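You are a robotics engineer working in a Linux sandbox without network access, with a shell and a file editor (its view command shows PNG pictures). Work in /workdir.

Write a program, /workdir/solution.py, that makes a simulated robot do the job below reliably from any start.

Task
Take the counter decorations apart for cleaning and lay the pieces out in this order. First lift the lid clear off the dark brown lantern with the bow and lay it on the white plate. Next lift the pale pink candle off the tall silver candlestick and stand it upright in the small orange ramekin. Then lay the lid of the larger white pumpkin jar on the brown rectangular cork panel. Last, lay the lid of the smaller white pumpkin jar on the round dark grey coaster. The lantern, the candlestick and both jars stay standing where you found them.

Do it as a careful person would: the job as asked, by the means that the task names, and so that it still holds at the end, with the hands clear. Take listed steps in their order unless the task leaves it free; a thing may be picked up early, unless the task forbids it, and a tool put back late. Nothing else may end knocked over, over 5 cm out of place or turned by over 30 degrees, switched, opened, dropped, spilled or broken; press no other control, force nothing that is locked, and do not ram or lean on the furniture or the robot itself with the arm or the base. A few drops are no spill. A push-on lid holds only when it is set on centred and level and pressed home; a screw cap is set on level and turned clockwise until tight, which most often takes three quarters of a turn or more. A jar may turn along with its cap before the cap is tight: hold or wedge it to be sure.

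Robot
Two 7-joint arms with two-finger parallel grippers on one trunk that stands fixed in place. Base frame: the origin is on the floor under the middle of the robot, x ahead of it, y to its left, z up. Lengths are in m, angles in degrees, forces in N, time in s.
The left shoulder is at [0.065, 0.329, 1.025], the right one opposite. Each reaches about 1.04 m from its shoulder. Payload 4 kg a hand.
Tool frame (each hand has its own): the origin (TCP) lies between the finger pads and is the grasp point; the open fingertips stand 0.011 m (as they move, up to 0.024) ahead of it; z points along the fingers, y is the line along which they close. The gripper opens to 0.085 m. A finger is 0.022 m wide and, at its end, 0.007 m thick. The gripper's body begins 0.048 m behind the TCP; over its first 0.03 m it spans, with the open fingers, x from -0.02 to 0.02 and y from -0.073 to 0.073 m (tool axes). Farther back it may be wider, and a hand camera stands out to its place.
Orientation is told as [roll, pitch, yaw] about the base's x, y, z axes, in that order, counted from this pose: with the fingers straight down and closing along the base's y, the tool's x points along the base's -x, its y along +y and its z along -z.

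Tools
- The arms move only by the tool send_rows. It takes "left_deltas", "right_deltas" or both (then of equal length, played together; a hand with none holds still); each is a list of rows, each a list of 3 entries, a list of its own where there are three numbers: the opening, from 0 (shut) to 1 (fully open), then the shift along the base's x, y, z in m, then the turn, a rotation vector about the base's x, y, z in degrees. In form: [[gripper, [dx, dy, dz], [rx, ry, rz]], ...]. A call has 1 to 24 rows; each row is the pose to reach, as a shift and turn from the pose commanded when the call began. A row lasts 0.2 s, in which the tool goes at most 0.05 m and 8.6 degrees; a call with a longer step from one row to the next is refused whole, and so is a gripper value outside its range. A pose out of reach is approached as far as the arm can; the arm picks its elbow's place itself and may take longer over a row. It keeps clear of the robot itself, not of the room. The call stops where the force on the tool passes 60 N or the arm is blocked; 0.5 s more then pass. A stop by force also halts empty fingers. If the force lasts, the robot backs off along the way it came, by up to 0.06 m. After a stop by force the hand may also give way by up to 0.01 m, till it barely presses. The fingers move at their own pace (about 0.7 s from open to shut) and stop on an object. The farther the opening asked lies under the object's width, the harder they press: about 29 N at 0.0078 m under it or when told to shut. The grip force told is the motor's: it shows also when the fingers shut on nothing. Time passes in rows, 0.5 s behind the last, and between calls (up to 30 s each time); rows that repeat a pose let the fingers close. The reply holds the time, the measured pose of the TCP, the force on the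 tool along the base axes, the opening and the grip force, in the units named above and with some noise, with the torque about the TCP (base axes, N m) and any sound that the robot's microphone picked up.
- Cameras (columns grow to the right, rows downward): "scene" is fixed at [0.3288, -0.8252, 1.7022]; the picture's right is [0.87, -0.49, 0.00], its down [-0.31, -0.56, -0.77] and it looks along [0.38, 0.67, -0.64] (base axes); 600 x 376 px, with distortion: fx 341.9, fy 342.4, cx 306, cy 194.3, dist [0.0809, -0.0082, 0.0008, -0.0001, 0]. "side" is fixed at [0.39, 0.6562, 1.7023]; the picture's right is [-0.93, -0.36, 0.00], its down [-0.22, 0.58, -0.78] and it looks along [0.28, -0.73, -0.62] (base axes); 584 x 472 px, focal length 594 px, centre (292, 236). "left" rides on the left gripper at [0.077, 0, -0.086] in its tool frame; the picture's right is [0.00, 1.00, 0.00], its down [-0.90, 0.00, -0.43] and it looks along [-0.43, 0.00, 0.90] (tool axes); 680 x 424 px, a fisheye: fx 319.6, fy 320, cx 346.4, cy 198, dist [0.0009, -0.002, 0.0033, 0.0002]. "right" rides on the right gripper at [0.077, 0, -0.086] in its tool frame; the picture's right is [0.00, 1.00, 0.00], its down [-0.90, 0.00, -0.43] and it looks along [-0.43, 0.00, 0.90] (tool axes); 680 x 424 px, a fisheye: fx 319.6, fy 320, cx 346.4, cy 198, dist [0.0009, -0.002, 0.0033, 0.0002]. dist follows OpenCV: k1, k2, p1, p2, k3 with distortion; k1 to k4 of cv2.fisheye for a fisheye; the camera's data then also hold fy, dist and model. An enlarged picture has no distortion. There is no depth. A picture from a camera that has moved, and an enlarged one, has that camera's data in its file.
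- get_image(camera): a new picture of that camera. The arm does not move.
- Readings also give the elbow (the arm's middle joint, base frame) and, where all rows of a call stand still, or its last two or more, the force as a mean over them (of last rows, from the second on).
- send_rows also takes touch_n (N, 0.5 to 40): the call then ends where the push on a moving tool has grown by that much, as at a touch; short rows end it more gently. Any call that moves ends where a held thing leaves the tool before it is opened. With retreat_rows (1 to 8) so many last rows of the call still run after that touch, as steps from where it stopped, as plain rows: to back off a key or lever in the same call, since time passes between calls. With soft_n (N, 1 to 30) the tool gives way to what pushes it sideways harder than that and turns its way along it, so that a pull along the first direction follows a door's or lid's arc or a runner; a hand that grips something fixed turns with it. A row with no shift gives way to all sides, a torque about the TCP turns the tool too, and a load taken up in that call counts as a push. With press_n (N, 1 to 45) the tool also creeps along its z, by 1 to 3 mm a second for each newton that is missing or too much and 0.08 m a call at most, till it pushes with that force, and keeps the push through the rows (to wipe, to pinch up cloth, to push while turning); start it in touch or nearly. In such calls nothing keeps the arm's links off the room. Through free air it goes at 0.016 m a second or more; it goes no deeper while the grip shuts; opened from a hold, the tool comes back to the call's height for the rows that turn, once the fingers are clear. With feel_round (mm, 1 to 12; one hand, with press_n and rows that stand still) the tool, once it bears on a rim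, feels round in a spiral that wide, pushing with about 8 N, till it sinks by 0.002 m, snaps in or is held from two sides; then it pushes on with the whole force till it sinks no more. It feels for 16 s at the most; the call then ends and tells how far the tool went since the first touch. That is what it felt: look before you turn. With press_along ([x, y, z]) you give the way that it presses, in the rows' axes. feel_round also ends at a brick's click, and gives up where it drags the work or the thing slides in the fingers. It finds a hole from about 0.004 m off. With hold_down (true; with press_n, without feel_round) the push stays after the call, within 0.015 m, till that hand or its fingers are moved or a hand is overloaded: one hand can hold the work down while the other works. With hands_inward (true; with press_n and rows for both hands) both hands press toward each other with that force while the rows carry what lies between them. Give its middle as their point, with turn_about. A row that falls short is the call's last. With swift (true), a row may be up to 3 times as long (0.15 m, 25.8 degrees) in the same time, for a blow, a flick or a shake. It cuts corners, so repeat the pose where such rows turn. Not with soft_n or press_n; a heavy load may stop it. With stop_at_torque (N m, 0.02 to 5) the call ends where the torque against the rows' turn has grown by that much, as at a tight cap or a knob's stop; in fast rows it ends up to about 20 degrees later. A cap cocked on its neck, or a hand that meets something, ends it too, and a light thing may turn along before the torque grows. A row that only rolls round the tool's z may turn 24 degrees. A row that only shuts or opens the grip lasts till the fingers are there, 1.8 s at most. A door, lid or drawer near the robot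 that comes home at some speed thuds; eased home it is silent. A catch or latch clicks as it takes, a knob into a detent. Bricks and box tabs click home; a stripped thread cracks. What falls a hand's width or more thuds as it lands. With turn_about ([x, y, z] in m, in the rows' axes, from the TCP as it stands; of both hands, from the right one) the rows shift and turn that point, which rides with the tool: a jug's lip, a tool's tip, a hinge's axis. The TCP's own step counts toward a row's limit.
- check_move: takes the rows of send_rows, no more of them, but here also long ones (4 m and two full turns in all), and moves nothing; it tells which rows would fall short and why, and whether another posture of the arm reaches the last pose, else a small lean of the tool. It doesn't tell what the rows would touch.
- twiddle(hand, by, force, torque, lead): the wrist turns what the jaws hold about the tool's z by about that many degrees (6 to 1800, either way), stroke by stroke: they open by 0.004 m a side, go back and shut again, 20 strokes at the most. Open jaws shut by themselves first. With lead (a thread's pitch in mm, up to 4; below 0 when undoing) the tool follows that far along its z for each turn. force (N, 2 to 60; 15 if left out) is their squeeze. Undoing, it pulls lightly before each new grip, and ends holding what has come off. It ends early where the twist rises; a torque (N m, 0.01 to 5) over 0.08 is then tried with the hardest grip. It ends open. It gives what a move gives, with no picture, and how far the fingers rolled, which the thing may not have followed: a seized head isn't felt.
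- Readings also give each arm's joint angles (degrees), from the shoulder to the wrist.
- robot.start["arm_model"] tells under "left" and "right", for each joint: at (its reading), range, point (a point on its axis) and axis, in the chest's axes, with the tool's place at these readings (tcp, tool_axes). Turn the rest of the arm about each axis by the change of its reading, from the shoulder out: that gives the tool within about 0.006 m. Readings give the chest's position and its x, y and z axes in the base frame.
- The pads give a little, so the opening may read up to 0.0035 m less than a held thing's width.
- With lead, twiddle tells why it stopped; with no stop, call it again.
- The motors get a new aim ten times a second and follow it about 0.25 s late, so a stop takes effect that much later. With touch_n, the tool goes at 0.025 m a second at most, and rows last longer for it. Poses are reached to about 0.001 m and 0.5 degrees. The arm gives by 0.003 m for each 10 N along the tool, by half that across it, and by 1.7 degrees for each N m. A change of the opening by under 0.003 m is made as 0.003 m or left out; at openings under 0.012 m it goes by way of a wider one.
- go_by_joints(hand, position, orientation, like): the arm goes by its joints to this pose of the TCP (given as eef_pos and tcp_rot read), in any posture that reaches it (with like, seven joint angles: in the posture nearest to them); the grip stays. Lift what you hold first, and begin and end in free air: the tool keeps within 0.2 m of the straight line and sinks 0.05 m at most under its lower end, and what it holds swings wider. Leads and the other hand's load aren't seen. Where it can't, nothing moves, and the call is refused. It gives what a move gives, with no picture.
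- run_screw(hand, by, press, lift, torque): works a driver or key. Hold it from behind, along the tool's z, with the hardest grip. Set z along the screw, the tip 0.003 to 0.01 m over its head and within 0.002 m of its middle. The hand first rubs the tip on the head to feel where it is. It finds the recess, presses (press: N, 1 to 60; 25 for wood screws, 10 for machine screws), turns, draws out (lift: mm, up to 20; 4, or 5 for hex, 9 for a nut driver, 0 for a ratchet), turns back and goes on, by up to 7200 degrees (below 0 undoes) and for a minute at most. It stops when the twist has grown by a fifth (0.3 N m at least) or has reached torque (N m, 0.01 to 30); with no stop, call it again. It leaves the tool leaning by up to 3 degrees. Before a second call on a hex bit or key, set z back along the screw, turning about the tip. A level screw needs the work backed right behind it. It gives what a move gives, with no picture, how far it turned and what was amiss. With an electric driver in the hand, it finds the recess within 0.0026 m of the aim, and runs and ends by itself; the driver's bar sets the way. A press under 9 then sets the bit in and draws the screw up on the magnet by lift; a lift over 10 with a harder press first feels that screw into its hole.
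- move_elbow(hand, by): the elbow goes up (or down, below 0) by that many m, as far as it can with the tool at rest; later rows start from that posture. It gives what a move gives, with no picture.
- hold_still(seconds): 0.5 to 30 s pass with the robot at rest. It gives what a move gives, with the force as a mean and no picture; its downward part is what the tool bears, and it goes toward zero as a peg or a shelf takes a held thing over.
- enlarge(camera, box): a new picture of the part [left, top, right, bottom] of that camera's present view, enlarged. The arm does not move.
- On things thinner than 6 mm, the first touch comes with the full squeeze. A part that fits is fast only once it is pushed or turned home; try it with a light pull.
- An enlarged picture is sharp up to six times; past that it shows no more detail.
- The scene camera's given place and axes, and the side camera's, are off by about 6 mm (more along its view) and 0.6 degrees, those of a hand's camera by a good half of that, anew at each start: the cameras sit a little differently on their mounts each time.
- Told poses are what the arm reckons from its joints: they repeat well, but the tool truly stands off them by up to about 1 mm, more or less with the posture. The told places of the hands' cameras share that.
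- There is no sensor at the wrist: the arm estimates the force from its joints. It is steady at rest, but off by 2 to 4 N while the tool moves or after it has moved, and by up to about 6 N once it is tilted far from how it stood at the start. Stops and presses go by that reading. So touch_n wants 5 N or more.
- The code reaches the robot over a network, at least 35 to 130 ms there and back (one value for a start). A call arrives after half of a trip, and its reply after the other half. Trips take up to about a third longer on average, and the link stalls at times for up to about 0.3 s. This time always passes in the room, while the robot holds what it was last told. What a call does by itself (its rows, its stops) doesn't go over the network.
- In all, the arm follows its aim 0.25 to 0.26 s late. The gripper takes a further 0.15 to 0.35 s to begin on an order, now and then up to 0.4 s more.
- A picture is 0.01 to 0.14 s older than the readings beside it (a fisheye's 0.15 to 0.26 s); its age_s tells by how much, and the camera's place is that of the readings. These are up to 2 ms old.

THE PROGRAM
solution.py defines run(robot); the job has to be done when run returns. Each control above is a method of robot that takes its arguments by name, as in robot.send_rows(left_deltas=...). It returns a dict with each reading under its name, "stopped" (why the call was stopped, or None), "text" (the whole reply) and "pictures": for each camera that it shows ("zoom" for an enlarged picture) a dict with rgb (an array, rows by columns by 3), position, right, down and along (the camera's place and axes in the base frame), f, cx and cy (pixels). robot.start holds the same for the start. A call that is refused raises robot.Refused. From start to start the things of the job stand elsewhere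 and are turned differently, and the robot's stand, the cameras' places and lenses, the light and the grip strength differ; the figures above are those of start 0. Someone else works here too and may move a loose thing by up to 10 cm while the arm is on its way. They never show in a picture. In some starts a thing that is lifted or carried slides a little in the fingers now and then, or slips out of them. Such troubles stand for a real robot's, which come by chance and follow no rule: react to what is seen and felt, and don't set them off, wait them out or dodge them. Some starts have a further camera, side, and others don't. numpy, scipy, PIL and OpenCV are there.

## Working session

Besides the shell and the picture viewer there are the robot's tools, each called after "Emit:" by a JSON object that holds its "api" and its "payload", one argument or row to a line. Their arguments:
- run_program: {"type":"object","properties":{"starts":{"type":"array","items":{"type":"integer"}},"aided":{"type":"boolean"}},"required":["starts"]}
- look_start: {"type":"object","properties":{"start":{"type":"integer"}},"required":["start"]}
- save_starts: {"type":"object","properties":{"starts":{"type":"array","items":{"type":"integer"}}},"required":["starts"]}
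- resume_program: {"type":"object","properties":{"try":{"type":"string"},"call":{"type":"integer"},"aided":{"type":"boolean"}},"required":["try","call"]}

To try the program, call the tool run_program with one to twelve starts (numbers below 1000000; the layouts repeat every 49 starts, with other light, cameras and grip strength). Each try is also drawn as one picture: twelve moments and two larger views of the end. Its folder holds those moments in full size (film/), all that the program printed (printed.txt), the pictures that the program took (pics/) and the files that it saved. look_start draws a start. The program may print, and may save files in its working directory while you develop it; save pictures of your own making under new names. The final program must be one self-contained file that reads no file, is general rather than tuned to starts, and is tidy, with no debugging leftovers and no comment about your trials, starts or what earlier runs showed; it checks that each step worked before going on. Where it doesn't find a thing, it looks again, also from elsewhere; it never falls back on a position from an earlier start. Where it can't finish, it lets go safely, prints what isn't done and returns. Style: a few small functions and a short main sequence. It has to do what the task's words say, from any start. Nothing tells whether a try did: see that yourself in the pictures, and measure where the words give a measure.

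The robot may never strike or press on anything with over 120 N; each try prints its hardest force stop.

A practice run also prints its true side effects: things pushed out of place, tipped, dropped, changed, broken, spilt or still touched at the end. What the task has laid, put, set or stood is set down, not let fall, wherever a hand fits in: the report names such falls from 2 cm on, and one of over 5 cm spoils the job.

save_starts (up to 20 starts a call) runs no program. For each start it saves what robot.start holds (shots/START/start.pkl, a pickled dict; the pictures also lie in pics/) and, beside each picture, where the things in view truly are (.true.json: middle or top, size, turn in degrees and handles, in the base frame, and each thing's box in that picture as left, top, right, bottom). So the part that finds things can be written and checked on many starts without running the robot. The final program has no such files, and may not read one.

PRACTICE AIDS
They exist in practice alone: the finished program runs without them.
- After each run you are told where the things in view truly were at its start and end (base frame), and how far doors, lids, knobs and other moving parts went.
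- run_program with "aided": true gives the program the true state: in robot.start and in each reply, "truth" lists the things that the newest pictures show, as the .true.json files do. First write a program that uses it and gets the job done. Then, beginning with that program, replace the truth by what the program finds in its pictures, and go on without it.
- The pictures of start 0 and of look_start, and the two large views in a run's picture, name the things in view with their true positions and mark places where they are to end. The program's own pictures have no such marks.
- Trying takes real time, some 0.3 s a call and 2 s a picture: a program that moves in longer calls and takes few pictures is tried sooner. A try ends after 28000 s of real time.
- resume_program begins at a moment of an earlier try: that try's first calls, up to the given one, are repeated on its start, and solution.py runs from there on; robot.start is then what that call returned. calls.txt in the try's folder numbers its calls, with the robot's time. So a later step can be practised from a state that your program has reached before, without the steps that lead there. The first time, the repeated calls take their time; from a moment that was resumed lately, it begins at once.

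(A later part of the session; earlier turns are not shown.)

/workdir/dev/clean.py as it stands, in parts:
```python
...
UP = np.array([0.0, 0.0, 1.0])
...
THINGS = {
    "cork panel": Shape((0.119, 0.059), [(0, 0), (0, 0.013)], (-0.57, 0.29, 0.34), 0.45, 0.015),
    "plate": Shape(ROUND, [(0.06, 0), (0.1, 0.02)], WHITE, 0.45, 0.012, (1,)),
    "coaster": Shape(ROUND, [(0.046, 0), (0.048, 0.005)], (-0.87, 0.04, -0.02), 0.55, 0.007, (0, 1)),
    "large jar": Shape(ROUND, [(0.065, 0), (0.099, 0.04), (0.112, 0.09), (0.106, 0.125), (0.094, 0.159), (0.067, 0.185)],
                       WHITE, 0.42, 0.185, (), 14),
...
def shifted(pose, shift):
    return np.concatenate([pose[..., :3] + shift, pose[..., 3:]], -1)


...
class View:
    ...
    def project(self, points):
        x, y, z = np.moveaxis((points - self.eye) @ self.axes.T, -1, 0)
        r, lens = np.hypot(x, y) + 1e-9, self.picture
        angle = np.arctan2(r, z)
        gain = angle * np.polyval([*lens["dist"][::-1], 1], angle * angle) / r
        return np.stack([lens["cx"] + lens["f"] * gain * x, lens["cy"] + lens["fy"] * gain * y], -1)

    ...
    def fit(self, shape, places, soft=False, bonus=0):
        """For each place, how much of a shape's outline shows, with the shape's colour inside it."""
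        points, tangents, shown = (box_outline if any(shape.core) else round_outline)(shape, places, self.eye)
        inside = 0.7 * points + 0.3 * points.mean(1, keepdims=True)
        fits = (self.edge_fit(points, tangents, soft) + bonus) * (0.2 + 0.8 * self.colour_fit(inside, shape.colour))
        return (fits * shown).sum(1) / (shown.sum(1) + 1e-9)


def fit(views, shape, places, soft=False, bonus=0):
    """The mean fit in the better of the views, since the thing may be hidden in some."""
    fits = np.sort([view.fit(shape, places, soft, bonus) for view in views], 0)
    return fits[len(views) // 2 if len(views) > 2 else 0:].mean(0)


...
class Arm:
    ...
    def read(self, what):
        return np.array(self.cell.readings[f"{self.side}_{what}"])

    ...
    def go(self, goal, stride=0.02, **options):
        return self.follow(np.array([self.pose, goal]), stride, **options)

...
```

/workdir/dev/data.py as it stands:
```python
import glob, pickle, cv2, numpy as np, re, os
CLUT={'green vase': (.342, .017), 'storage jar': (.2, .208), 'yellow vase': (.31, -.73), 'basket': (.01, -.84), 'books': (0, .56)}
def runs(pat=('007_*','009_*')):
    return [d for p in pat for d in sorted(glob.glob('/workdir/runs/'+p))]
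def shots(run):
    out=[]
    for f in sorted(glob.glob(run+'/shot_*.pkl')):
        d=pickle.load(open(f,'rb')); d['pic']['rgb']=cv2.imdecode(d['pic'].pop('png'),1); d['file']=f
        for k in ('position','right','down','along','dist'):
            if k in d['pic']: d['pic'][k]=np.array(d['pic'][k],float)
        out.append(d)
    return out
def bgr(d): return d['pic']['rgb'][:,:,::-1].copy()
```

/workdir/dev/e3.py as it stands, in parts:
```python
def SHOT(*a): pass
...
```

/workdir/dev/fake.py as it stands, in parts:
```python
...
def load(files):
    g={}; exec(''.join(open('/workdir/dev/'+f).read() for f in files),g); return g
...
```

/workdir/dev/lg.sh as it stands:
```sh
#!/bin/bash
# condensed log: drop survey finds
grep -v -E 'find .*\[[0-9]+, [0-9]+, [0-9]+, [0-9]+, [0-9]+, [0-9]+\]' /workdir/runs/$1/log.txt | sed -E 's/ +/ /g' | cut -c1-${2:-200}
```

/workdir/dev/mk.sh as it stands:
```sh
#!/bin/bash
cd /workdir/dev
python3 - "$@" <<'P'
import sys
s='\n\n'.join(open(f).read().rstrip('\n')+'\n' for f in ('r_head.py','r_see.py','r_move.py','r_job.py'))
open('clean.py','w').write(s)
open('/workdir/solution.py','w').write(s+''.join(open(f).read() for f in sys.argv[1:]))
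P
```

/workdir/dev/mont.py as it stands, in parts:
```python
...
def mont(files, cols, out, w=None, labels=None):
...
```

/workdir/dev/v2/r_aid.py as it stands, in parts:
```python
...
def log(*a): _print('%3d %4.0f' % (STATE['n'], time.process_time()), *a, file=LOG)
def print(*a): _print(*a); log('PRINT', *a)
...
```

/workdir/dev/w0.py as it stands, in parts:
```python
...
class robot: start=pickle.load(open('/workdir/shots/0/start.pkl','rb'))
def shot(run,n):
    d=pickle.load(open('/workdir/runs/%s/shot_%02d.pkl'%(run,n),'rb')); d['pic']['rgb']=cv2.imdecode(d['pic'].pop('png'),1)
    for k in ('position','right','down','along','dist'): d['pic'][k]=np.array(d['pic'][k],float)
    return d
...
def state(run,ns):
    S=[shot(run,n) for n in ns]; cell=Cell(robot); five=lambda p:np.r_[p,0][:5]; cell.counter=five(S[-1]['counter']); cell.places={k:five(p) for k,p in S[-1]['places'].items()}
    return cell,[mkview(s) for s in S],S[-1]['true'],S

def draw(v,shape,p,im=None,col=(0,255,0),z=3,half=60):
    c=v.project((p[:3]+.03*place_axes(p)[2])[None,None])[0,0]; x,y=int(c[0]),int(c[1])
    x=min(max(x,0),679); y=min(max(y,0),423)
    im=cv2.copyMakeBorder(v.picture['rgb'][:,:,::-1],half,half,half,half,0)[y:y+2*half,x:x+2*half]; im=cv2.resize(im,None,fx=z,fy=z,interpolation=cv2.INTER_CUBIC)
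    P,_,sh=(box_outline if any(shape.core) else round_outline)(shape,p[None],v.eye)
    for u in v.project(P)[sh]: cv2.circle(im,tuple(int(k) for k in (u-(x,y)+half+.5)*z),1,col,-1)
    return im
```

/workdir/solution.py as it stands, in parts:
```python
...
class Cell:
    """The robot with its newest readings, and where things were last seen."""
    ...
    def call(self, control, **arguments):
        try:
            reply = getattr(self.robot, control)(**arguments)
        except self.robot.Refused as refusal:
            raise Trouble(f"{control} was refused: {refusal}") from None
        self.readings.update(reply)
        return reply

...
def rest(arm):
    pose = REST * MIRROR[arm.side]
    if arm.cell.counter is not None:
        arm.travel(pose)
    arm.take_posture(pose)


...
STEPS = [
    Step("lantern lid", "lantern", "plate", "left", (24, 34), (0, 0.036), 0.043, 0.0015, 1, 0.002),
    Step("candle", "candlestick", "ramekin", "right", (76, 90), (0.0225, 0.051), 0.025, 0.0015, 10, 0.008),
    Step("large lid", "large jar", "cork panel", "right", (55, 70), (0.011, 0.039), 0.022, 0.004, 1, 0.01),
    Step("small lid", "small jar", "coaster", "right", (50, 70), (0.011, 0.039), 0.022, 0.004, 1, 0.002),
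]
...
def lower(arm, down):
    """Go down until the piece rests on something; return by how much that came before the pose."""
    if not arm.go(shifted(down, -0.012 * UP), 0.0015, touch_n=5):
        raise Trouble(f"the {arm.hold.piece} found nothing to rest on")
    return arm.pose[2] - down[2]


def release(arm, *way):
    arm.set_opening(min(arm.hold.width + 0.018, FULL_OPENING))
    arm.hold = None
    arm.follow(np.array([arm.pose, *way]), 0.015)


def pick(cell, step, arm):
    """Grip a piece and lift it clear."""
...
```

```bash
cd /workdir/dev && cat > w8.py <<'E'
exec(open('w0.py').read())
ims=[]
for n in (16,17,18,24,26,27,28,19,25):
    cell,V,T,S=state('029_start%d'%n,[15,16])
    p=np.r_[T['candle'][:3],0,0]
    print(n,[round(float(v.fit(THINGS['candle'],p[None])[0]),2) for v in V],[np.linalg.norm(v.eye-p[:3]).round(2) for v in V])
    ims+=[cv2.resize(draw(v,THINGS['candle'],p,z=1,half=90),None,fx=1.4,fy=1.4) for v in V]
mont(ims,6,'m1.png')
E
python3 w8.py
```

```text
16 [0.29, 0.21] [np.float64(0.5), np.float64(0.37)]
17 [0.32, 0.01] [np.float64(0.51), np.float64(0.37)]
18 [0.41, 0.01] [np.float64(0.46), np.float64(0.37)]
24 [0.44, 0.03] [np.float64(0.4), np.float64(0.36)]
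26 [0.33, -0.02] [np.float64(0.5), np.float64(0.37)]
27 [0.43, 0.1] [np.float64(0.48), np.float64(0.36)]
28 [0.44, -0.03] [np.float64(0.42), np.float64(0.37)]
19 [0.29, 0.61] [np.float64(0.52), np.float64(0.37)]
25 [0.37, 0.65] [np.float64(0.46), np.float64(0.36)]
```

View /workdir/dev/m1.png

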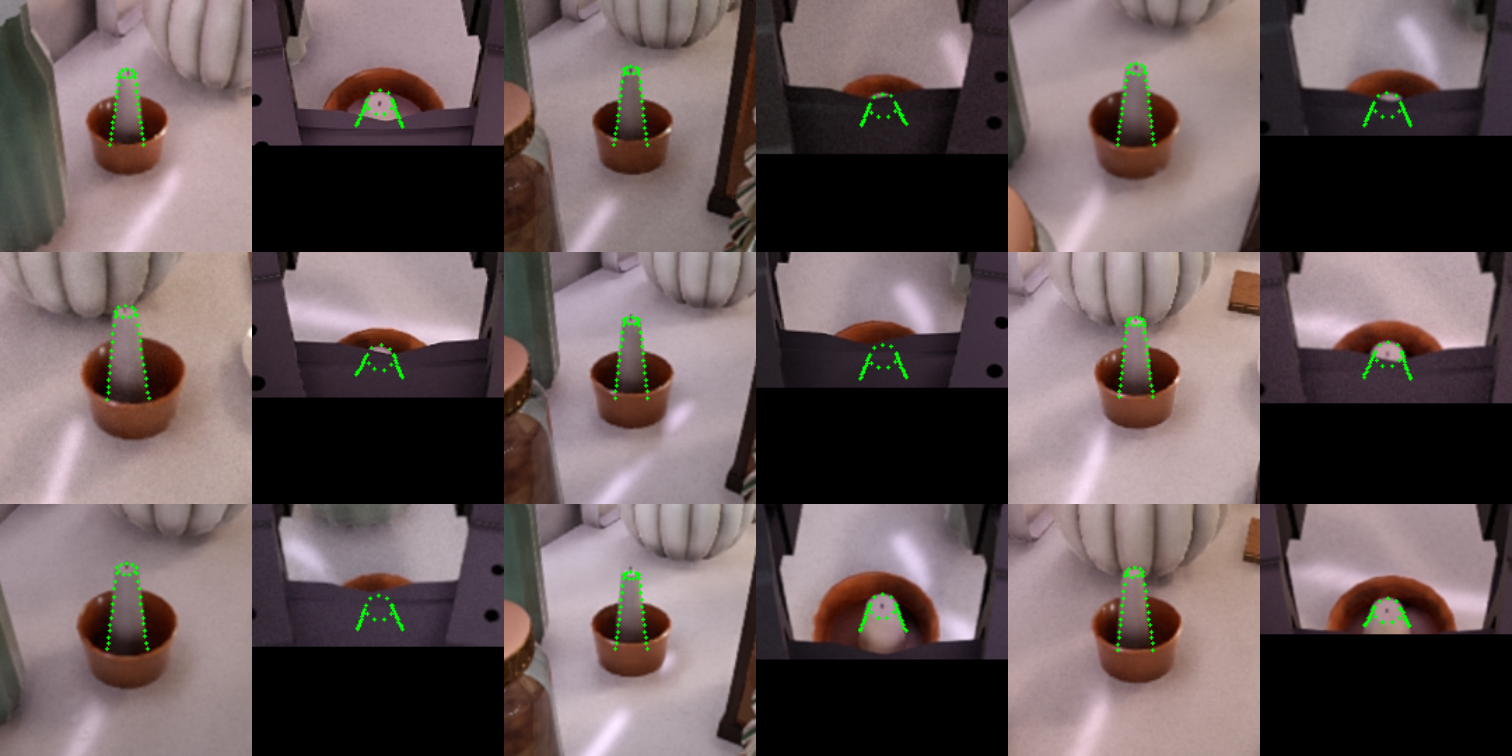

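```bash
cd /workdir/dev && sed -n '83,90p;119,131p;205,232p' /workdir/runs/029_start22/calls.txt | cut -c1-150; cat > mkres.py <<'E'
"""mkres.py RUN SHOT body.py: dev build that resumes with the knowledge saved beside a shot."""
import sys,pickle,base64,subprocess,numpy as np
run,n,body=sys.argv[1],int(sys.argv[2]),sys.argv[3:]
subprocess.run(['./mk.sh','r_aid.py'],check=True)
S=[pickle.load(open('/workdir/runs/%s/shot_%02d.pkl'%(run,k),'rb')) for k in range(1,n+1)]
st=pickle.load(open('/workdir/shots/0/start.pkl','rb'))
L=lambda a:np.asarray(a).tolist()
known=dict(mounts={s['cam']:L(s['mount']) for s in S},counter=L(S[-1]['counter']),places={k:L(v) for k,v in S[-1]['places'].items()},
  start={'arm_model':{s:{k:L(v) for k,v in m.items()} for s,m in st['arm_model'].items() if isinstance(m,dict)},'chest axes':L(st['chest axes']),'chest position':L(st['chest position'])})
open('/workdir/solution.py','a').write('\nKNOWN = %r\n'%known+'''
def resumed(robot):
    for k, v in KNOWN['start'].items(): robot.start.setdefault(k, v)
    cell = Cell(robot); cell.counter = np.array(KNOWN['counter']); cell.places = {k: np.array(v) for k, v in KNOWN['places'].items()}
    for s, m in KNOWN['mounts'].items(): cell.arms[s].mount = np.array(m)
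    cell.call('hold_still', seconds=0.5)
    return cell
'''+''.join(open(f).read() for f in body))
E
cat > x_a.py <<'E'
def run(robot):
    cell = resumed(robot); step = STEPS[2]; arm = cell.arms['right']
    pick(cell, step, arm)
    lower(arm, arm.hold.grip); release(arm, arm.hold.entry)
    rest(arm)
E
python3 mkres.py 029_start22 26 x_a.py
```

```text
83 208.0 s send_rows
84 209.7 s send_rows
85 212.3 s send_rows
86 216.7 s send_rows
87 217.6 s send_rows
88 218.5 s go_by_joints
89 220.1 s hold_still
90 223.5 s send_rows
119 277.8 s get_image
120 281.3 s send_rows
121 286.3 s go_by_joints
122 289.4 s send_rows
123 294.1 s send_rows
124 295.2 s hold_still
125 295.3 s get_image
126 297.8 s send_rows
127 299.2 s send_rows
128 302.6 s send_rows
129 305.5 s send_rows
130 306.4 s send_rows
131 307.6 s go_by_joints
205 456.8 s send_rows
206 461.8 s go_by_joints
207 464.3 s send_rows
208 468.2 s send_rows
209 469.3 s hold_still
210 469.4 s get_image
211 472.1 s send_rows
212 473.7 s send_rows
213 477.1 s send_rows
214 479.8 s send_rows
215 487.2 s send_rows
216 488.3 s hold_still
217 488.4 s get_image
218 490.8 s send_rows
219 491.9 s hold_still
220 492.0 s get_image
221 496.1 s send_rows
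222 497.3 s send_rows
223 498.7 s send_rows
224 501.5 s send_rows
225 502.6 s hold_still
226 502.8 s get_image
227 503.9 s hold_still
228 504.0 s get_image
229 511.1 s send_rows
230 512.6 s go_by_joints
231 516.0 s send_rows
232 517.3 s go_by_joints
```

```bash
cd /workdir/dev && tail -n 18 /workdir/solution.py | cut -c1-200 && python3 -c "import ast;ast.parse(open('/workdir/solution.py').read())" && ls /workdir/runs | tail -4
```

```text
    if stride == 0.03: log('travel', arm.side, path[-1].round(3), 'minx %.2f maxz %.2f' % (path[:, 0].min(), path[:, 2].max()) if arm.hold else '', 'gap %.3f' % arm.risk(path[None])[1][0])
    r = old(arm, path, stride, **options)
    if options: log('touch', r, 'dz %.1f' % ((arm.pose[2] - path[-1][2] - 0.012) * 1e3), 'w', arm.read('width'))
    return r

KNOWN = {'mounts': {'left': [[-0.0012378342381078888, 0.0007798084605763882, 0.00919284200327786], [-7.176620375959762e-05, 0.000801698916017802, 0.0005120295868925621]], 'right': [[-0.002381631763721

def resumed(robot):
    for k, v in KNOWN['start'].items(): robot.start.setdefault(k, v)
    cell = Cell(robot); cell.counter = np.array(KNOWN['counter']); cell.places = {k: np.array(v) for k, v in KNOWN['places'].items()}
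    for s, m in KNOWN['mounts'].items(): cell.arms[s].mount = np.array(m)
    cell.call('hold_still', seconds=0.5)
    return cell
def run(robot):
    cell = resumed(robot); step = STEPS[2]; arm = cell.arms['right']
    pick(cell, step, arm)
    lower(arm, arm.hold.grip); release(arm, arm.hold.entry)
    rest(arm)
029_start25
029_start26
029_start27
029_start28
```

Emit:
{"api": "resume_program", "payload": {
  "try": "029_start22",
  "call": 121,
  "aided": true
}}

```text
start 22: the program ran to its end; ended at 317 s after 14 calls; force stops 0; side effects: pumpkin jar lid was dropped, not set down; large pumpkin jar lid was let fall 18 cm into its place; picture: runs/030_start22/film.png
truly, at the start (base frame, m): lantern lid middle [0.62, 0.15, 1.154], turned -90.0 degrees; side plate middle [0.557, -0.056, 0.925], turned -86.0 degrees; mauve cone candle middle [0.62, 0.32, 1.265], turned -90.0 degrees; orange ramekin middle [0.958, 0.0, 0.938], turned -175.0 degrees; large pumpkin jar lid middle [0.88, -0.18, 1.131], turned -90.0 degrees; blistered cork panel middle [0.62, -0.26, 0.922], turned 0.0 degrees; small pumpkin jar lid middle [0.85, -0.395, 1.111], turned -90.0 degrees; slate coaster middle [0.679, -0.394, 0.918], turned -92.0 degrees; silver candlestick middle [0.62, 0.32, 1.065], turned -90.0 degrees; brown candle lantern middle [0.612, 0.15, 1.057], turned -90.0 degrees; home catalogue middle [0.618, 0.593, 0.991], turned -96.0 degrees; home catalogue middle [0.619, 0.574, 0.952], turned -86.0 degrees; home catalogue middle [0.63, 0.583, 0.979], turned -90.0 degrees; home catalogue middle [0.632, 0.576, 0.967], turned -89.0 degrees; home catalogue middle [0.624, 0.581, 0.937], turned -86.0 degrees; home catalogue middle [0.62, 0.586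, 0.923], turned -95.0 degrees
truly, at the end (base frame, m): lantern lid middle [0.556, -0.056, 0.952], turned -92.0 degrees; side plate middle [0.557, -0.056, 0.925], turned -86.0 degrees; mauve cone candle middle [0.958, 0.004, 0.969], turned -125.0 degrees; orange ramekin middle [0.958, 0.0, 0.938], turned -176.0 degrees; large pumpkin jar lid middle [0.661, -0.24, 0.961], turned -107.0 degrees; blistered cork panel middle [0.62, -0.26, 0.922], turned 0.0 degrees; small pumpkin jar lid middle [0.85, -0.395, 1.111], turned -90.0 degrees; slate coaster middle [0.679, -0.394, 0.918], turned -92.0 degrees; silver candlestick middle [0.62, 0.32, 1.065], turned -90.0 degrees
truly, parts that move: sewing basket lid turns from 0 (shut) to 100 (open) degrees: -0 at the start, -0 to -0 on the way, -0 at the end; baking cabinet top drawer slides from 0 (shut) to 420 (open) mm: 0 at the start, 0 to 0 on the way, 0 at the end; china cupboard right door turns from 0 (shut) to 100 (open) degrees: 0 at the start, 0 to 0 on the way, 0 at the end
```

```bash
cd /workdir/dev && ./lg.sh 030_start22; cat > x_b.py <<'E'
def run(robot):
    cell = resumed(robot); step = STEPS[2]; arm = cell.arms['right']
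    pick(cell, step, arm)
    d = np.array([-0.11, -0.02, 0])
    arm.go(shifted(arm.hold.lifted, d), 0.01)
    lower(arm, shifted(arm.hold.grip, d)); release(arm, shifted(arm.hold.entry, d))
    rest(arm)
E
python3 mkres.py 029_start22 26 x_b.py
```

```text
 2 1 choose right large lid [-9.75 55. ] gap 0.044
 2 1 travel right [ 0.584 -0.227 1.063 -9.75 55. ] gap 0.076
 5 2 confirm large lid 1 ok q 0.56 err [-0.9 -0.2 0. ]
 7 2 MOVED send_rows large lid [ 0.659 -0.239 0.93 -107. 0. 0.961] -> [ 0.66 -0.236 0.929 -107. 1. 0.961] L [ 0.2997 0.3307 1.2999 0.4737 60.3002] R [ 0.6567 -0.238 0.9926 -9.9537 55.2005]
 8 2 HOLD large lid [-0.0248 -0.0002 0.0212] tilt 6.0 w 0.0221 0.0231 tcp [ 0.6569 -0.2386 1.0385 -9.9636 54.9002]
 10 2 stopped stopped in row 11 (right hand): the force on the tool changed by as much as was 
 10 2 touch True dz 5.6 w 0.0221
 11 2 HOLD large lid [-0.0271 0.0008 0.0241] tilt 0.0 w 0.0407 0.0231 tcp [ 0.6569 -0.2386 0.997 -9.8719 55.1009]
 12 2 travel right [ 0.3 -0.33 1.3 0. 60. ] gap 0.117
```

Emit:
{"api": "resume_program", "payload": {
  "try": "029_start22",
  "call": 121,
  "aided": true
}}

```text
start 22: the program ran to its end; ended at 322 s after 15 calls; force stops 0; side effects: none; picture: runs/031_start22/film.png
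truly, at the start (base frame, m): lantern lid middle [0.62, 0.15, 1.154], turned -90.0 degrees; side plate middle [0.557, -0.056, 0.925], turned -86.0 degrees; mauve cone candle middle [0.62, 0.32, 1.265], turned -90.0 degrees; orange ramekin middle [0.958, 0.0, 0.938], turned -175.0 degrees; large pumpkin jar lid middle [0.88, -0.18, 1.131], turned -90.0 degrees; blistered cork panel middle [0.62, -0.26, 0.922], turned 0.0 degrees; small pumpkin jar lid middle [0.85, -0.395, 1.111], turned -90.0 degrees; slate coaster middle [0.679, -0.394, 0.918], turned -92.0 degrees; silver candlestick middle [0.62, 0.32, 1.065], turned -90.0 degrees; brown candle lantern middle [0.612, 0.15, 1.057], turned -90.0 degrees; home catalogue middle [0.618, 0.593, 0.991], turned -96.0 degrees; home catalogue middle [0.619, 0.574, 0.952], turned -86.0 degrees; home catalogue middle [0.63, 0.583, 0.979], turned -90.0 degrees; home catalogue middle [0.632, 0.576, 0.967], turned -89.0 degrees; home catalogue middle [0.624, 0.581, 0.937], turned -86.0 degrees; home catalogue middle [0.62, 0.586, 0.923], turned -95.0 degrees
truly, at the end (base frame, m): lantern lid middle [0.556, -0.056, 0.952], turned -92.0 degrees; side plate middle [0.557, -0.056, 0.925], turned -86.0 degrees; mauve cone candle middle [0.958, 0.004, 0.969], turned -125.0 degrees; orange ramekin middle [0.958, 0.0, 0.938], turned -176.0 degrees; large pumpkin jar lid middle [0.55, -0.258, 0.961], turned -107.0 degrees; blistered cork panel middle [0.62, -0.26, 0.922], turned 0.0 degrees; small pumpkin jar lid middle [0.85, -0.395, 1.111], turned -90.0 degrees; slate coaster middle [0.679, -0.394, 0.918], turned -92.0 degrees; silver candlestick middle [0.62, 0.32, 1.065], turned -90.0 degrees
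truly, parts that move: baking cabinet top drawer slides from 0 (shut) to 420 (open) mm: 0 at the start, 0 to 0 on the way, 0 at the end; sewing basket lid turns from 0 (shut) to 100 (open) degrees: -0 at the start, -0 to -0 on the way, -0 at the end
```

```bash
cd /workdir/dev && for s in 17 18 24; do echo "== $s"; ./lg.sh 029_start$s 190 | grep -B7 -E 'PRINT Trouble: (the candle is not where|the right arm|there is no|the candle does not)' | grep -v 'travel .* 0.3 ' ; done; echo == 27; ./lg.sh 029_start27 190 | grep -A14 'choose right small lid' | head -24; ./lg.sh 029_start27 190 | grep 'find small lid' | head -8
```

```text
== 17
193 76 choose left None [42.317 46.322 0.492] gap 0.031
193 77 travel left [ 0.556 -0.003 1.19 42.317 57.678] gap 0.031
198 79 find candle [44, 45] reach 0.22 ok q 0.49 err [-0.3 0.9 0. ]
199 80 choose right candle [70. 76.] gap 0.010
199 81 travel right [ 0.755 0.123 1.028 70. 76. ] gap 0.026
202 82 confirm candle 46 NO q 0.28 err [-0.3 1.5 0. ]
202 82 PRINT Trouble: the candle is not where it was.
--
321 118 choose left None [42.411 46.28 0.5 ] gap 0.029
321 119 travel left [ 0.553 -0.007 1.195 42.411 57.72 ] gap 0.029
326 121 find candle [74, 75] reach 0.22 ok q 0.51 err [0.3 0.7 0. ]
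327 122 choose right candle [70. 76.] gap 0.010
327 124 travel right [ 0.754 0.124 1.028 70. 76. ] gap 0.024
330 124 confirm candle 76 ok q 0.33 err [0.7 3.3 0. ]
331 124 PRINT Trouble: the right arm fell short: out of reach.
== 18
182 77 find candle [40, 41] reach 0.22 NO q 0.33 err [ -24.8 -437.1 161. ]
182 77 choose left None [-15.264 55.436 0.28 ] gap 0.240
182 77 travel left [ 0.481 0.409 1.361 -15.264 48.564] gap 0.172
185 77 choose left None [15. 55.336 0.28 ] gap 0.208
185 77 travel left [ 0.48 0.333 1.361 15. 48.664] gap 0.209
190 78 find candle [42, 43] reach 0.22 ok q 0.40 err [-268.5 12.2 -4. ]
191 80 PRINT Trouble: there is no room for the right hand.
== 24
118 58 travel left [ 0.501 -0.017 1.215 15. 53.97 ] gap 0.037
123 59 find candle [27, 28] reach 0.22 ok q 0.53 err [-0.1 0.8 0. ]
124 61 choose right candle [ 6.492 76. ] gap 0.010
124 63 travel right [ 0.713 0.054 1.028 6.492 76. ] gap 0.022
127 63 confirm candle 29 ok q 0.53 err [1.1 0.9 0. ]
130 63 HOLD candle [-0.0577 0.0008 0.0109] tilt 1.0 w 0.0172 0.0249 tcp [ 0.8012 0.0643 1.0366 6.5149 76.0005]
130 63 PRINT Trouble: the candle does not sit well in the fingers.
--
179 77 travel left [ 0.594 -0.037 1.092 37.445 44.786] gap 0.043
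184 78 find candle [40, 41] reach 0.22 ok q 0.48 err [-0.2 0.8 0. ]
185 79 choose right candle [ 6.102 76. ] gap 0.010
185 80 travel right [ 0.713 0.054 1.028 6.102 76. ] gap 0.022
188 80 confirm candle 42 ok q 0.53 err [1.5 0.9 0. ]
191 80 HOLD candle [-0.0409 0.0016 0.0076] tilt 2.0 w 0.02 0.0244 tcp [ 0.8012 0.0629 1.0365 6.1144 76.2005]
191 80 PRINT Trouble: the candle does not sit well in the fingers.
== 27
104 50 choose right small lid [-1.169 66.338] gap 0.041
104 52 travel right [ 0.764 -0.344 1.194 -1.169 66.338] gap 0.059
107 52 confirm small lid 22 ok q 0.34 err [-1.1 -0.4 0. ]
109 52 MOVED send_rows small lid [ 0.85 -0.345 1.08 -90. 0. 1.111] -> [ 0.851 -0.341 1.079 -89. 3. 1.114] L [ 0.3003 0.3301 1.3005 -0.1 60. ] R [ 0.8435 -0.3431 1.1419 -1.1326 66.5095]
110 52 HOLD small lid [-0.0233 -0.0003 0.0178] tilt 7.0 w 0.0219 0.0228 tcp [ 0.8431 -0.3479 1.1835 -1.198 66.2054]
110 53 choose right coaster [-24.005 -0.017 0. -0. 13.147] gap 0.014
110 54 travel right [ 0.591 -0.399 1.135 -24.005 66.321] minx 0.59 maxz 1.20 gap 0.046
111 54 HOLD small lid [-0.2789 0.0354 -0.0161] tilt 129.0 w 0.0 0.0228 tcp [ 0.7431 -0.3636 1.1981 -8.4395 66.0019]
111 54 SOUND ['heard: thud', 'stopped in row 4 (right hand): the held thing left the tool; the commanded pose is now the measured one']
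111 54 stopped stopped in row 4 (right hand): the held thing left the tool; the commanded pose 
111 54 PRINT Trouble: the right arm fell short: stopped in row 4 (right hand): the held thing left the tool; the commanded pose is now the measured one.
111 54 travel left [ 0.3 0.33 1.3 0. 60. ] gap 0.173
112 54 HOLD small lid [-0.2801 0.0348 -0.0085] tilt 127.0 w 0.0 0.0228 tcp [ 0.7431 -0.3637 1.1981 -8.5477 65.9014]
114 56 travel right [ 0.3 -0.33 1.3 0. 60. ] gap 0.058
138 69 choose right None [-29.584 50.239 0.45 ] gap 0.041
146 74 find small lid [29, 30] reach 0.22 NO q 0.22 err [ 419.4 -456.9 40. ]
154 76 find small lid [31, 32] reach 0.22 NO q 0.13 err [187.2 181.7 225. ]
162 78 find small lid [33, 34] reach 0.22 NO q 0.18 err [-6.8 8.9 47. ]
170 81 find small lid [35, 36] reach 0.22 NO q 0.13 err [367.7 200.3 40. ]
178 83 find small lid [37, 38] reach 0.22 NO q 0.17 err [-2.6 11.4 40. ]
186 86 find small lid [39, 40] reach 0.22 NO q 0.10 err [263.1 518.7 40. ]
194 90 find small lid [41, 42] reach 0.22 NO q 0.16 err [-11.9 22.9 40. ]
228 108 find small lid [49, 50] reach 0.22 NO q 0.23 err [ 417.7 -455.9 40. ]
```

```bash
cd /workdir/dev && cat > w9.py <<'E'
import pickle,glob,re,numpy as np
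for d in sorted(glob.glob('/workdir/runs/02[3459]_*')):
    F={'left':[], 'right':[]}
    for f in sorted(glob.glob(d+'/shot_*.pkl')):
        r=pickle.load(open(f,'rb'))['read']
        for s in F:
            if r[s+'_finger_force']>5 and r[s+'_width']>.01: F[s].append((r[s+'_finger_force'],r[s+'_wrist_force'][2]))
    L=open(d+'/log.txt').read()
    print(d.split('/')[-1],{s:round(float(np.mean([a for a,b in v])),1) for s,v in F.items() if v},'out',len(re.findall('stopped stopped.*left the tool',L)),'bad',L.count('sit well'),'dz',re.findall(r'touch True dz (\S+)',L))
E
python3 w9.py; for s in 16 17 18 19 20 23 25 26 28; do grep -h HOLD /workdir/runs/029_start$s/log.txt | sed -E 's/ +/ /g' | awk '{print}' | cut -c1-80 | grep -E 'lantern|large' ; done | head -40
```

```text
023_start0 {'left': 28.9, 'right': 28.7} out 1 bad 0 dz ['2.5', '1.8', '4.8', '5.3']
024_start1 {'left': 36.8} out 0 bad 1 dz ['2.6']
024_start4 {'left': 29.4, 'right': 29.8} out 0 bad 0 dz ['2.6', '1.1', '7.0', '4.0']
024_start53 {'left': 34.0} out 1 bad 0 dz []
024_start55 {'left': 38.9, 'right': 38.8} out 1 bad 0 dz ['3.3', '0.9', '5.4', '2.9']
024_start59 {'left': 25.1, 'right': 25.9} out 0 bad 0 dz ['2.3', '0.2', '6.7', '4.6']
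024_start62 {'left': 31.0, 'right': 31.8} out 1 bad 0 dz ['7.6', '12.7', '5.6']
024_start7 {'left': 39.7, 'right': 40.6} out 0 bad 0 dz ['2.4', '2.0', '6.8', '3.0']
024_start8 {'left': 21.2, 'right': 21.9} out 0 bad 0 dz ['2.4', '3.4', '6.9', '6.8']
025_start1 {'left': 37.8, 'right': 37.8} out 2 bad 0 dz ['-0.3', '0.4', '4.3', '3.2']
025_start53 {'left': 34.1, 'right': 34.8} out 2 bad 0 dz ['2.3', '1.3', '4.2']
025_start62 {'left': 31.6, 'right': 31.9} out 0 bad 0 dz ['2.7', '-0.7', '7.2', '5.4']
029_start16 {'left': 43.6, 'right': 44.8} out 0 bad 0 dz ['2.5', '0.6', '-0.1', '3.2', '0.3']
029_start17 {'left': 22.5, 'right': 22.9} out 0 bad 0 dz ['2.4', '1.0', '0.5', '0.2', '0.4']
029_start18 {'left': 21.4, 'right': 21.8} out 0 bad 0 dz ['2.3', '-0.0', '-0.8', '-0.2', '7.0', '5.1']
029_start19 {'left': 35.7, 'right': 35.8} out 0 bad 0 dz ['7.7', '1.4', '5.6', '4.2']
029_start20 {'left': 42.7, 'right': 43.6} out 0 bad 0 dz ['8.6', '0.9', '8.1', '3.3']
029_start22 {'left': 29.2, 'right': 29.5} out 3 bad 0 dz ['2.5', '1.2', '11.1', '4.9']
029_start23 {'left': 24.6, 'right': 24.7} out 0 bad 0 dz ['2.4', '0.3', '7.7', '18.1']
029_start24 {'left': 44.2, 'right': 44.8} out 0 bad 2 dz ['2.3', '-0.1', '41.6', '24.7', '5.1', '1.0', '0.7']
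029_start25 {'left': 29.4, 'right': 30.0} out 0 bad 0 dz ['2.4', '0.5', '6.4', '4.7']
029_start26 {'left': 19.4, 'right': 22.7} out 0 bad 0 dz ['4.3', '1.5', '-0.1', '0.4', '4.2', '7.5', '5.2']
029_start27 {'left': 44.8, 'right': 44.2} out 1 bad 0 dz ['2.4', '0.6', '3.7']
029_start28 {'left': 39.0, 'right': 39.7} out 0 bad 0 dz ['2.5', '-0.0', '0.3', '3.6', '21.6']
 31 29 HOLD lantern lid [-0.0159 -0.0005 0.0363] tilt 0.0 w 0.0428 0.0428 tcp [ 
157 66 HOLD large lid [-0.0224 -0.0017 0.017 ] tilt 8.0 w 0.0216 0.022 tcp [ 0.8
167 70 HOLD large lid [-0.0303 -0.0014 0.0191] tilt 0.0 w 0.0404 0.022 tcp [ 0.6
 31 30 HOLD lantern lid [-0.0162 0.0005 0.0368] tilt 0.0 w 0.0428 0.0428 tcp [ 0
 31 30 HOLD lantern lid [-0.0176 0.0005 0.0353] tilt 0.0 w 0.0433 0.0433 tcp [ 0
276 107 HOLD large lid [-0.0237 -0.0017 0.0162] tilt 7.0 w 0.0215 0.0237 tcp [ 0
286 111 HOLD large lid [-0.0303 -0.0013 0.0172] tilt 0.0 w 0.0422 0.0237 tcp [ 0
 31 31 HOLD lantern lid [-0.0176 0.0007 0.0334] tilt 0.0 w 0.0432 0.0432 tcp [ 0
 36 33 HOLD lantern lid [-0.0199 0.0013 0.0388] tilt 0.0 w 0.04 0.0432 tcp [ 0.5
 85 41 HOLD large lid [-0.0235 0. 0.0162] tilt 7.0 w 0.0216 0.0227 tcp [ 0.8729 
 95 45 HOLD large lid [-0.0303 -0.0015 0.0187] tilt 0.0 w 0.0405 0.0227 tcp [ 0.
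 31 30 HOLD lantern lid [-0.0186 0.0003 0.0346] tilt 0.0 w 0.0432 0.0432 tcp [ 0
 32 32 HOLD lantern lid [-0.0231 0.0003 0.0392] tilt 2.0 w 0.0391 0.0432 tcp [ 0
 84 44 HOLD large lid [-0.0247 -0.0026 0.0178] tilt 5.0 w 0.0223 0.0232 tcp [ 0.
 94 48 HOLD large lid [-0.0322 -0.0032 0.0198] tilt 0.0 w 0.0415 0.0232 tcp [ 0.
 31 31 HOLD lantern lid [-0.0167 -0. 0.0345] tilt 1.0 w 0.0433 0.0433 tcp [ 0.64
 84 42 HOLD large lid [-0.0231 -0.0005 0.0184] tilt 7.0 w 0.0216 0.0237 tcp [ 0.
 94 46 HOLD large lid [-0.03 -0.0017 0.0207] tilt 0.0 w 0.0416 0.0237 tcp [ 0.56
 31 30 HOLD lantern lid [-0.0174 0.001 0.0349] tilt 0.0 w 0.0431 0.0431 tcp [ 0.
 84 42 HOLD large lid [-0.0235 -0.0002 0.0166] tilt 6.0 w 0.0221 0.0235 tcp [ 0.
 94 46 HOLD large lid [-0.0285 -0.0018 0.0187] tilt 0.0 w 0.042 0.0235 tcp [ 0.6
 31 29 HOLD lantern lid [-0.0169 0.0003 0.0356] tilt 0.0 w 0.0428 0.0428 tcp [ 0
 32 30 HOLD lantern lid [-0.0164 0.0005 0.0384] tilt 1.0 w 0.0415 0.0428 tcp [ 0
333 113 HOLD large lid [-0.0232 0.0011 0.0183] tilt 7.0 w 0.0217 0.0236 tcp [ 0.
343 117 HOLD large lid [-0.029 -0.0007 0.0213] tilt 0.0 w 0.0415 0.0236 tcp [ 0.
 31 31 HOLD lantern lid [-0.0161 -0.0002 0.0355] tilt 0.0 w 0.0431 0.0431 tcp [ 
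159 71 HOLD large lid [-0.0237 -0.001 0.0167] tilt 5.0 w 0.0224 0.0227 tcp [ 0.8
169 75 HOLD large lid [-0.0289 -0.0014 0.0195] tilt 0.0 w 0.0409 0.0227 tcp [ 0.
```

```bash
cd /workdir/dev && for s in 029_start23 029_start28 024_start62 025_start53; do echo == $s; grep -h -E 'HOLD (small|candle)|touch True|SOUND' /workdir/runs/$s/log.txt | sed -E 's/ +/ /g' | cut -c1-150; done; for s in 024_start53 025_start1 024_start1 027_start6; do echo == $s; grep -h -E 'HOLD|SOUND|MOVED' /workdir/runs/$s/log.txt | sed -E 's/ +/ /g' | cut -c1-150 | head -7; done; ls /workdir/runs/009_start53 /workdir/runs/014_start55 | head -20
```

```text
== 029_start23
 40 33 touch True dz 2.4 w 0.0433
 57 36 HOLD candle [-0.0174 0.0002 0.002 ] tilt 1.0 w 0.0252 0.0252 tcp [ 0.6219 0.3214 1.3324 31.7817 75.8008]
 67 39 touch True dz 0.3 w 0.0252
 93 46 touch True dz 7.7 w 0.0216
110 51 HOLD small lid [-0.0354 -0.0007 0.0246] tilt 6.0 w 0.0211 0.0232 tcp [ 0.8424 -0.3948 1.1872 -4.8592 66.7009]
118 54 touch True dz 18.1 w 0.0211
119 54 HOLD small lid [-0.0398 -0.0026 0.0256] tilt 0.0 w 0.0416 0.0232 tcp [ 0.6251 -0.4748 0.9997 -33.1677 66.8006]
== 029_start28
 40 33 touch True dz 2.5 w 0.0431
 57 36 HOLD candle [-0.0174 -0.0007 0.0025] tilt 0.0 w 0.0249 0.0249 tcp [ 0.6217 0.3725 1.3315 40.6027 76.6 ]
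 67 40 touch True dz -0.0 w 0.0249
142 67 touch True dz 0.3 w 0.0249
168 75 touch True dz 3.6 w 0.0221
185 79 HOLD small lid [-0.0242 -0.0005 0.0178] tilt 6.0 w 0.0221 0.0232 tcp [ 0.8435 -0.3452 1.1863 -1.2314 66.1024]
193 81 touch True dz 21.6 w 0.0221
194 81 HOLD small lid [-0.0441 0.0034 0.0264] tilt 0.0 w 0.042 0.0232 tcp [ 0.5815 -0.413 1.004 -49.1 66.1 ]
== 024_start62
 40 29 touch True dz 7.6 w 0.0395
 57 32 HOLD candle [-0.0281 0.0025 0.0015] tilt 1.0 w 0.0232 tcp [ 0.671 0.3711 1.3211 36.2027 83.3002]
 66 35 touch True dz 12.7 w 0.0232
 92 42 touch True dz 5.6 w 0.0217
109 47 HOLD small lid [-0.0239 0.001 0.0166] tilt 7.0 w 0.022 tcp [ 0.8942 -0.3442 1.1765 -3.3158 66.9192]
110 48 HOLD small lid [-0.2436 -0.0162 0.057 ] tilt 6.0 w 0.0 tcp [ 0.8021 -0.3909 1.1993 2. 68.2 ]
110 48 SOUND ['heard: thud', 'stopped in row 5 (right hand): the held thing left the tool; the commanded pose is now the measured one']
== 025_start53
 40 29 touch True dz 2.3 w 0.043
 57 31 HOLD candle [-0.0175 -0.0012 0.0005] tilt 0.0 w 0.0252 0.0252 tcp [ 0.6239 0.322 1.3321 32.1695 75.8022]
 67 35 touch True dz 1.3 w 0.0248
 84 39 SOUND ['stopped in row 10 (right hand): the held thing left the tool; the commanded pose is now the measured one']
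127 55 touch True dz 4.2 w 0.0206
144 59 HOLD small lid [-0.0245 0.0004 0.0174] tilt 6.0 w 0.022 0.0231 tcp [ 0.8449 -0.3938 1.1864 -5.6095 66.6045]
145 61 HOLD small lid [-0.2851 0.1054 -0.0022] tilt 136.0 w 0.0 0.0231 tcp [ 0.7487 -0.3783 1.205 5.1169 66.3001]
145 61 SOUND ['heard: thud', 'stopped in row 4 (right hand): the held thing left the tool; the commanded pose is now the measured one']
146 61 HOLD small lid [-0.2803 0.108 0.0106] tilt 130.0 w 0.0 0.0231 tcp [ 0.7487 -0.3779 1.2049 5.2084 66.3 ]
== 024_start53
 31 28 HOLD lantern lid [-0.0167 0.0005 0.0348] tilt 0.0 w 0.043 tcp [ 0.6371 0.1504 1.2326 -0.7593 24.0001]
 32 30 HOLD lantern lid [-0.0174 -0.0002 0.0399] tilt 2.0 w 0.0399 tcp [ 0.5547 -0.066 1.1585 0.278 24.0005]
 36 30 HOLD lantern lid [-0.0325 -0.0004 0.0751] tilt 0.0 w 0.0091 tcp [ 0.5529 -0.0669 1.0338 0.336 24.201 ]
 36 30 SOUND ['stopped in row 7 (left hand): the held thing left the tool; the commanded pose is now the measured one']
== 025_start1
 31 27 HOLD lantern lid [-0.0167 -0.0001 0.0354] tilt 0.0 w 0.0432 0.0432 tcp [ 0.6419 0.1499 1.2431 -0.9 24. ]
 36 29 HOLD lantern lid [-0.0303 -0.0004 0.0703] tilt 1.0 w 0.0 0.0432 tcp [ 0.6012 -0.0665 1.0286 -4.5595 23.9001]
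 36 29 SOUND ['stopped in row 7 (left hand): the held thing left the tool; the commanded pose is now the measured one']
 78 47 HOLD lantern lid [-0.019 -0.0007 0.0348] tilt 1.0 w 0.0428 0.0428 tcp [ 0.6203 -0.0636 1.0345 -0.0559 34.0001]
104 52 HOLD candle [-0.0181 -0.0001 -0.0002] tilt 1.0 w 0.0252 0.0252 tcp [ 0.6229 0.3233 1.3315 32.0762 76.0014]
131 59 MOVED send_rows large lid [ 0.88 -0.18 1.1 -90. 0. 1.131] -> [ 0.881 -0.177 1.099 -89. 3. 1.133] L [ 0.3001 0.3298 1.2999 -0.1 60.1 ] R [ 0.872
132 59 HOLD large lid [-0.0239 -0.0003 0.0173] tilt 7.0 w 0.0216 0.0228 tcp [ 0.8721 -0.1802 1.2034 -5.8955 69.8091]
== 024_start1
 31 28 HOLD lantern lid [-0.0171 0.0002 0.0356] tilt 0.0 w 0.0432 tcp [ 0.6383 0.1491 1.2335 -0.9596 23.8001]
 57 34 HOLD candle [-0.0503 -0.0014 0.0104] tilt 2.0 w 0.0192 tcp [ 0.6224 0.3218 1.3223 32.0971 76.2 ]
== 027_start6
 31 26 HOLD lantern lid [-0.0176 0.0003 0.036 ] tilt 0.0 w 0.0431 0.0431 tcp [ 0.6405 0.2012 1.242 -0.5595 23.9001]
 33 27 HOLD lantern lid [-0.1274 -0.0057 0.2286] tilt 7.0 w 0.0552 0.0431 tcp [ 0.6016 -0.006 1.2131 -12.9703 25.201 ]
 33 27 SOUND ['heard: thud']
 56 33 HOLD candle [-0.04 0.0011 0.0127] tilt 2.0 w 0.0205 0.0249 tcp [ 0.6199 0.371 1.3309 40.3221 76.5013]
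 80 37 HOLD large lid [-0.0231 -0.0009 0.018 ] tilt 6.0 w 0.0224 0.0229 tcp [ 0.8711 -0.1301 1.2039 -3.0709 69.814 ]
 82 38 HOLD large lid [-0.3256 0.0225 -0.1774] tilt 6.0 w 0.0341 0.0229 tcp [ 0.7897 -0.136 1.2147 -11.4941 70.3 ]
 82 38 MOVED send_rows lantern lid [ 0.585 0.002 0.921 -6. 7. 0.952] -> [ 0.583 0.005 0.921 -5. 7. 0.951] L [ 0.2998 0.3301 1.3002 -0.041 59.7004] R [
/workdir/runs/009_start53:
calls.txt
film
film.png
log.txt
pics
printed.txt
shot_01.pkl
shot_02.pkl
shot_03.pkl
shot_04.pkl
shot_05.pkl
shot_06.pkl
shot_07.pkl
shot_08.pkl
shot_09.pkl
shot_10.pkl
shot_11.pkl
shot_12.pkl
shot_13.pkl
```

```bash
cd /workdir/dev && cat > w10.py <<'E'
exec(open('w0.py').read())
ims=[]
def crop(v,p,half,z):
    c=v.project(p[None,None])[0,0]; x,y=int(c[0]),int(c[1])
    im=cv2.copyMakeBorder(v.picture['rgb'][:,:,::-1],half,half,half,half,0)[y:y+2*half,x:x+2*half]; return cv2.resize(im,(z,z),interpolation=cv2.INTER_CUBIC)
for n,name,h in ((7,'lantern lid',130),(8,'lantern lid',70),(9,'lantern lid',70),(10,'lantern lid',70),(17,'large lid',110),(19,'large lid',70),(20,'large lid',70),(22,'small lid',110)):
    cell,V,T,S=state('029_start25',[n]); ims.append(crop(V[0],T[name][:3]+.03*UP,h,380))
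mont(ims,4,'m1.png')
E
python3 w10.py; grep -A12 '"lantern lid"' /workdir/shots/0/pics/000_left.true.json | head -30; python3 -c "
import json
for t in json.load(open('/workdir/shots/0/pics/000_side.true.json')):
    if 'lid' in t['name']: print(t)
" 2>&1 | head
```

```text
{"time_s": 0.0, "things": [{"name": "lantern lid", "centre": [0.67, 0.15, 1.154], "size": [0.12, 0.12, 0.045], "yaw": -90.0, "tilt": 0, "foot_top_z": [1.132, 1.177], "box": [127, 439, 201, 507]}, {"name": "side plate", "centre": [0.65, -0.07, 0.925], "size": [0.2, 0.197, 0.02], "yaw": -90.0, "tilt": 0, "foot_top_z": [0.915, 0.935], "box": [58, 264, 152, 347]}, {"name": "mauve cone candle", "centre": [0.67, 0.32, 1.265], "size": [0.036, 0.036, 0.1], "yaw": -90.0, "tilt": 0, "foot_top_z": [1.215, 1.315]}, {"name": "orange ramekin", "centre": [0.882, 0.187, 0.938], "size": [0.088, 0.088, 0.045], "yaw": 70.0, "tilt": 0, "foot_top_z": [0.915, 0.96], "box": [251, 392, 289, 419]}, {"name": "large pumpkin jar lid", "centre": [0.93, -0.18, 1.131], "size": [0.134, 0.134, 0.061], "yaw": -90.0, "tilt": 0, "foot_top_z": [1.1, 1.161]}, {"name": "blistered cork panel", "centre": [0.66, -0.284, 0.922], "size": [0.24, 0.12, 0.015], "yaw": -176.0, "tilt": 0, "foot_top_z": [0.915, 0.93], "box": [1, 240, 87, 347]}, {"name": "small pumpkin jar lid", "centre": [0.9, -0.395, 1.111], "size": [0.115, 0.115, 0.061], "yaw": -90.0, "tilt": 0, "foot_top_z": [1.08, 1.141], "box": [14, 386, 61, 442]}, {"name": "slate coaster", "centre": [0.583, -0.482, 0.918], "size": [0.096, 0.096, 0.007], "yaw": 87.0, "tilt": 0, "foot_top_z": [0.915, 0.922], "box": [-17, 237, 1, 273]}, {"name": "silver candlestick", "centre": [0.67, 0.32, 1.065], "size": [0.124, 0.124, 0.3], "yaw": -90.0, "tilt": 0, "foot_top_z": [0.915, 1.215], "box": [294, 312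, 380, 411]}, {"name": "brown candle lantern", "centre": [0.662, 0.15, 1.057], "size": [0.15, 0.136, 0.285], "yaw": -90.0, "tilt": 0, "foot_top_z": [0.915, 1.2], "box": [74, 285, 290, 516]}, {"name": "home catalogue", "centre": [0.668, 0.593, 0.991], "size": [0.205, 0.26, 0.012], "yaw": -96.0, "tilt": 0, "foot_top_z": [0.985, 0.997], "box": [437, 282, 627, 424]}, {"name": "home catalogue", "centre": [0.669, 0.574, 0.952], "size": [0.205, 0.26, 0.018], "yaw": -86.0, "tilt": 0, "foot_top_z": [0.943, 0.961], "box": [433, 266, 597, 399]}, {"name": "home catalogue", "centre": [0.68, 0.583, 0.979], "size": [0.205, 0.26, 0.012], "yaw": -90.0, "tilt": 0, "foot_top_z": [0.973, 0.985], "box": [435, 290, 608, 412]}, {"name": "home catalogue", "centre": [0.682, 0.576, 0.967], "size": [0.205, 0.26, 0.012], "yaw": -89.0, "tilt": 0, "foot_top_z": [0.961, 0.973], "box": [430, 284, 601, 411]}, {"name": "home catalogue", "centre": [0.674, 0.581, 0.937], "size": [0.205, 0.26, 0.012], "yaw": -86.0, "tilt": 0, "foot_top_z": [0.931, 0.943], "box": [514, 265, 589, 283]}, {"name": "home catalogue", "centre": [0.67, 0.586, 0.923], "size": [0.205, 0.26, 0.016], "yaw": -95.0, "tilt": 0, "foot_top_z": [0.915, 0.931], "box": [426, 255, 598, 388]}]}
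Traceback (most recent call last):
  File "<string>", line 4, in <module>
    if 'lid' in t['name']: print(t)
                ~^^^^^^^^
TypeError: string indices must be integers, not 'str'Traceback (most recent call last):
  File "/workdir/dev/w10.py", line 7, in <module>
    cell,V,T,S=state('029_start25',[n]); ims.append(crop(V[0],T[name][:3]+.03*UP,h,380))
                                                    ~~~~^^^^^^^^^^^^^^^^^^^^^^^^^^^^^^^
  File "/workdir/dev/w10.py", line 5, in crop
    im=cv2.copyMakeBorder(v.picture['rgb'][:,:,::-1],half,half,half,half,0)[y:y+2*half,x:x+2*half]; return cv2.resize(im,(z,z),interpolation=cv2.INTER_CUBIC)
                                                                                                           ~~~~~~~~~~^^^^^^^^^^^^^^^^^^^^^^^^^^^^^^^^^^^^^^^^
cv2.error: OpenCV(4.12.0) /io/opencv/modules/imgproc/src/resize.cpp:4208: error: (-215:Assertion failed) !ssize.empty() in function 'resize'
```

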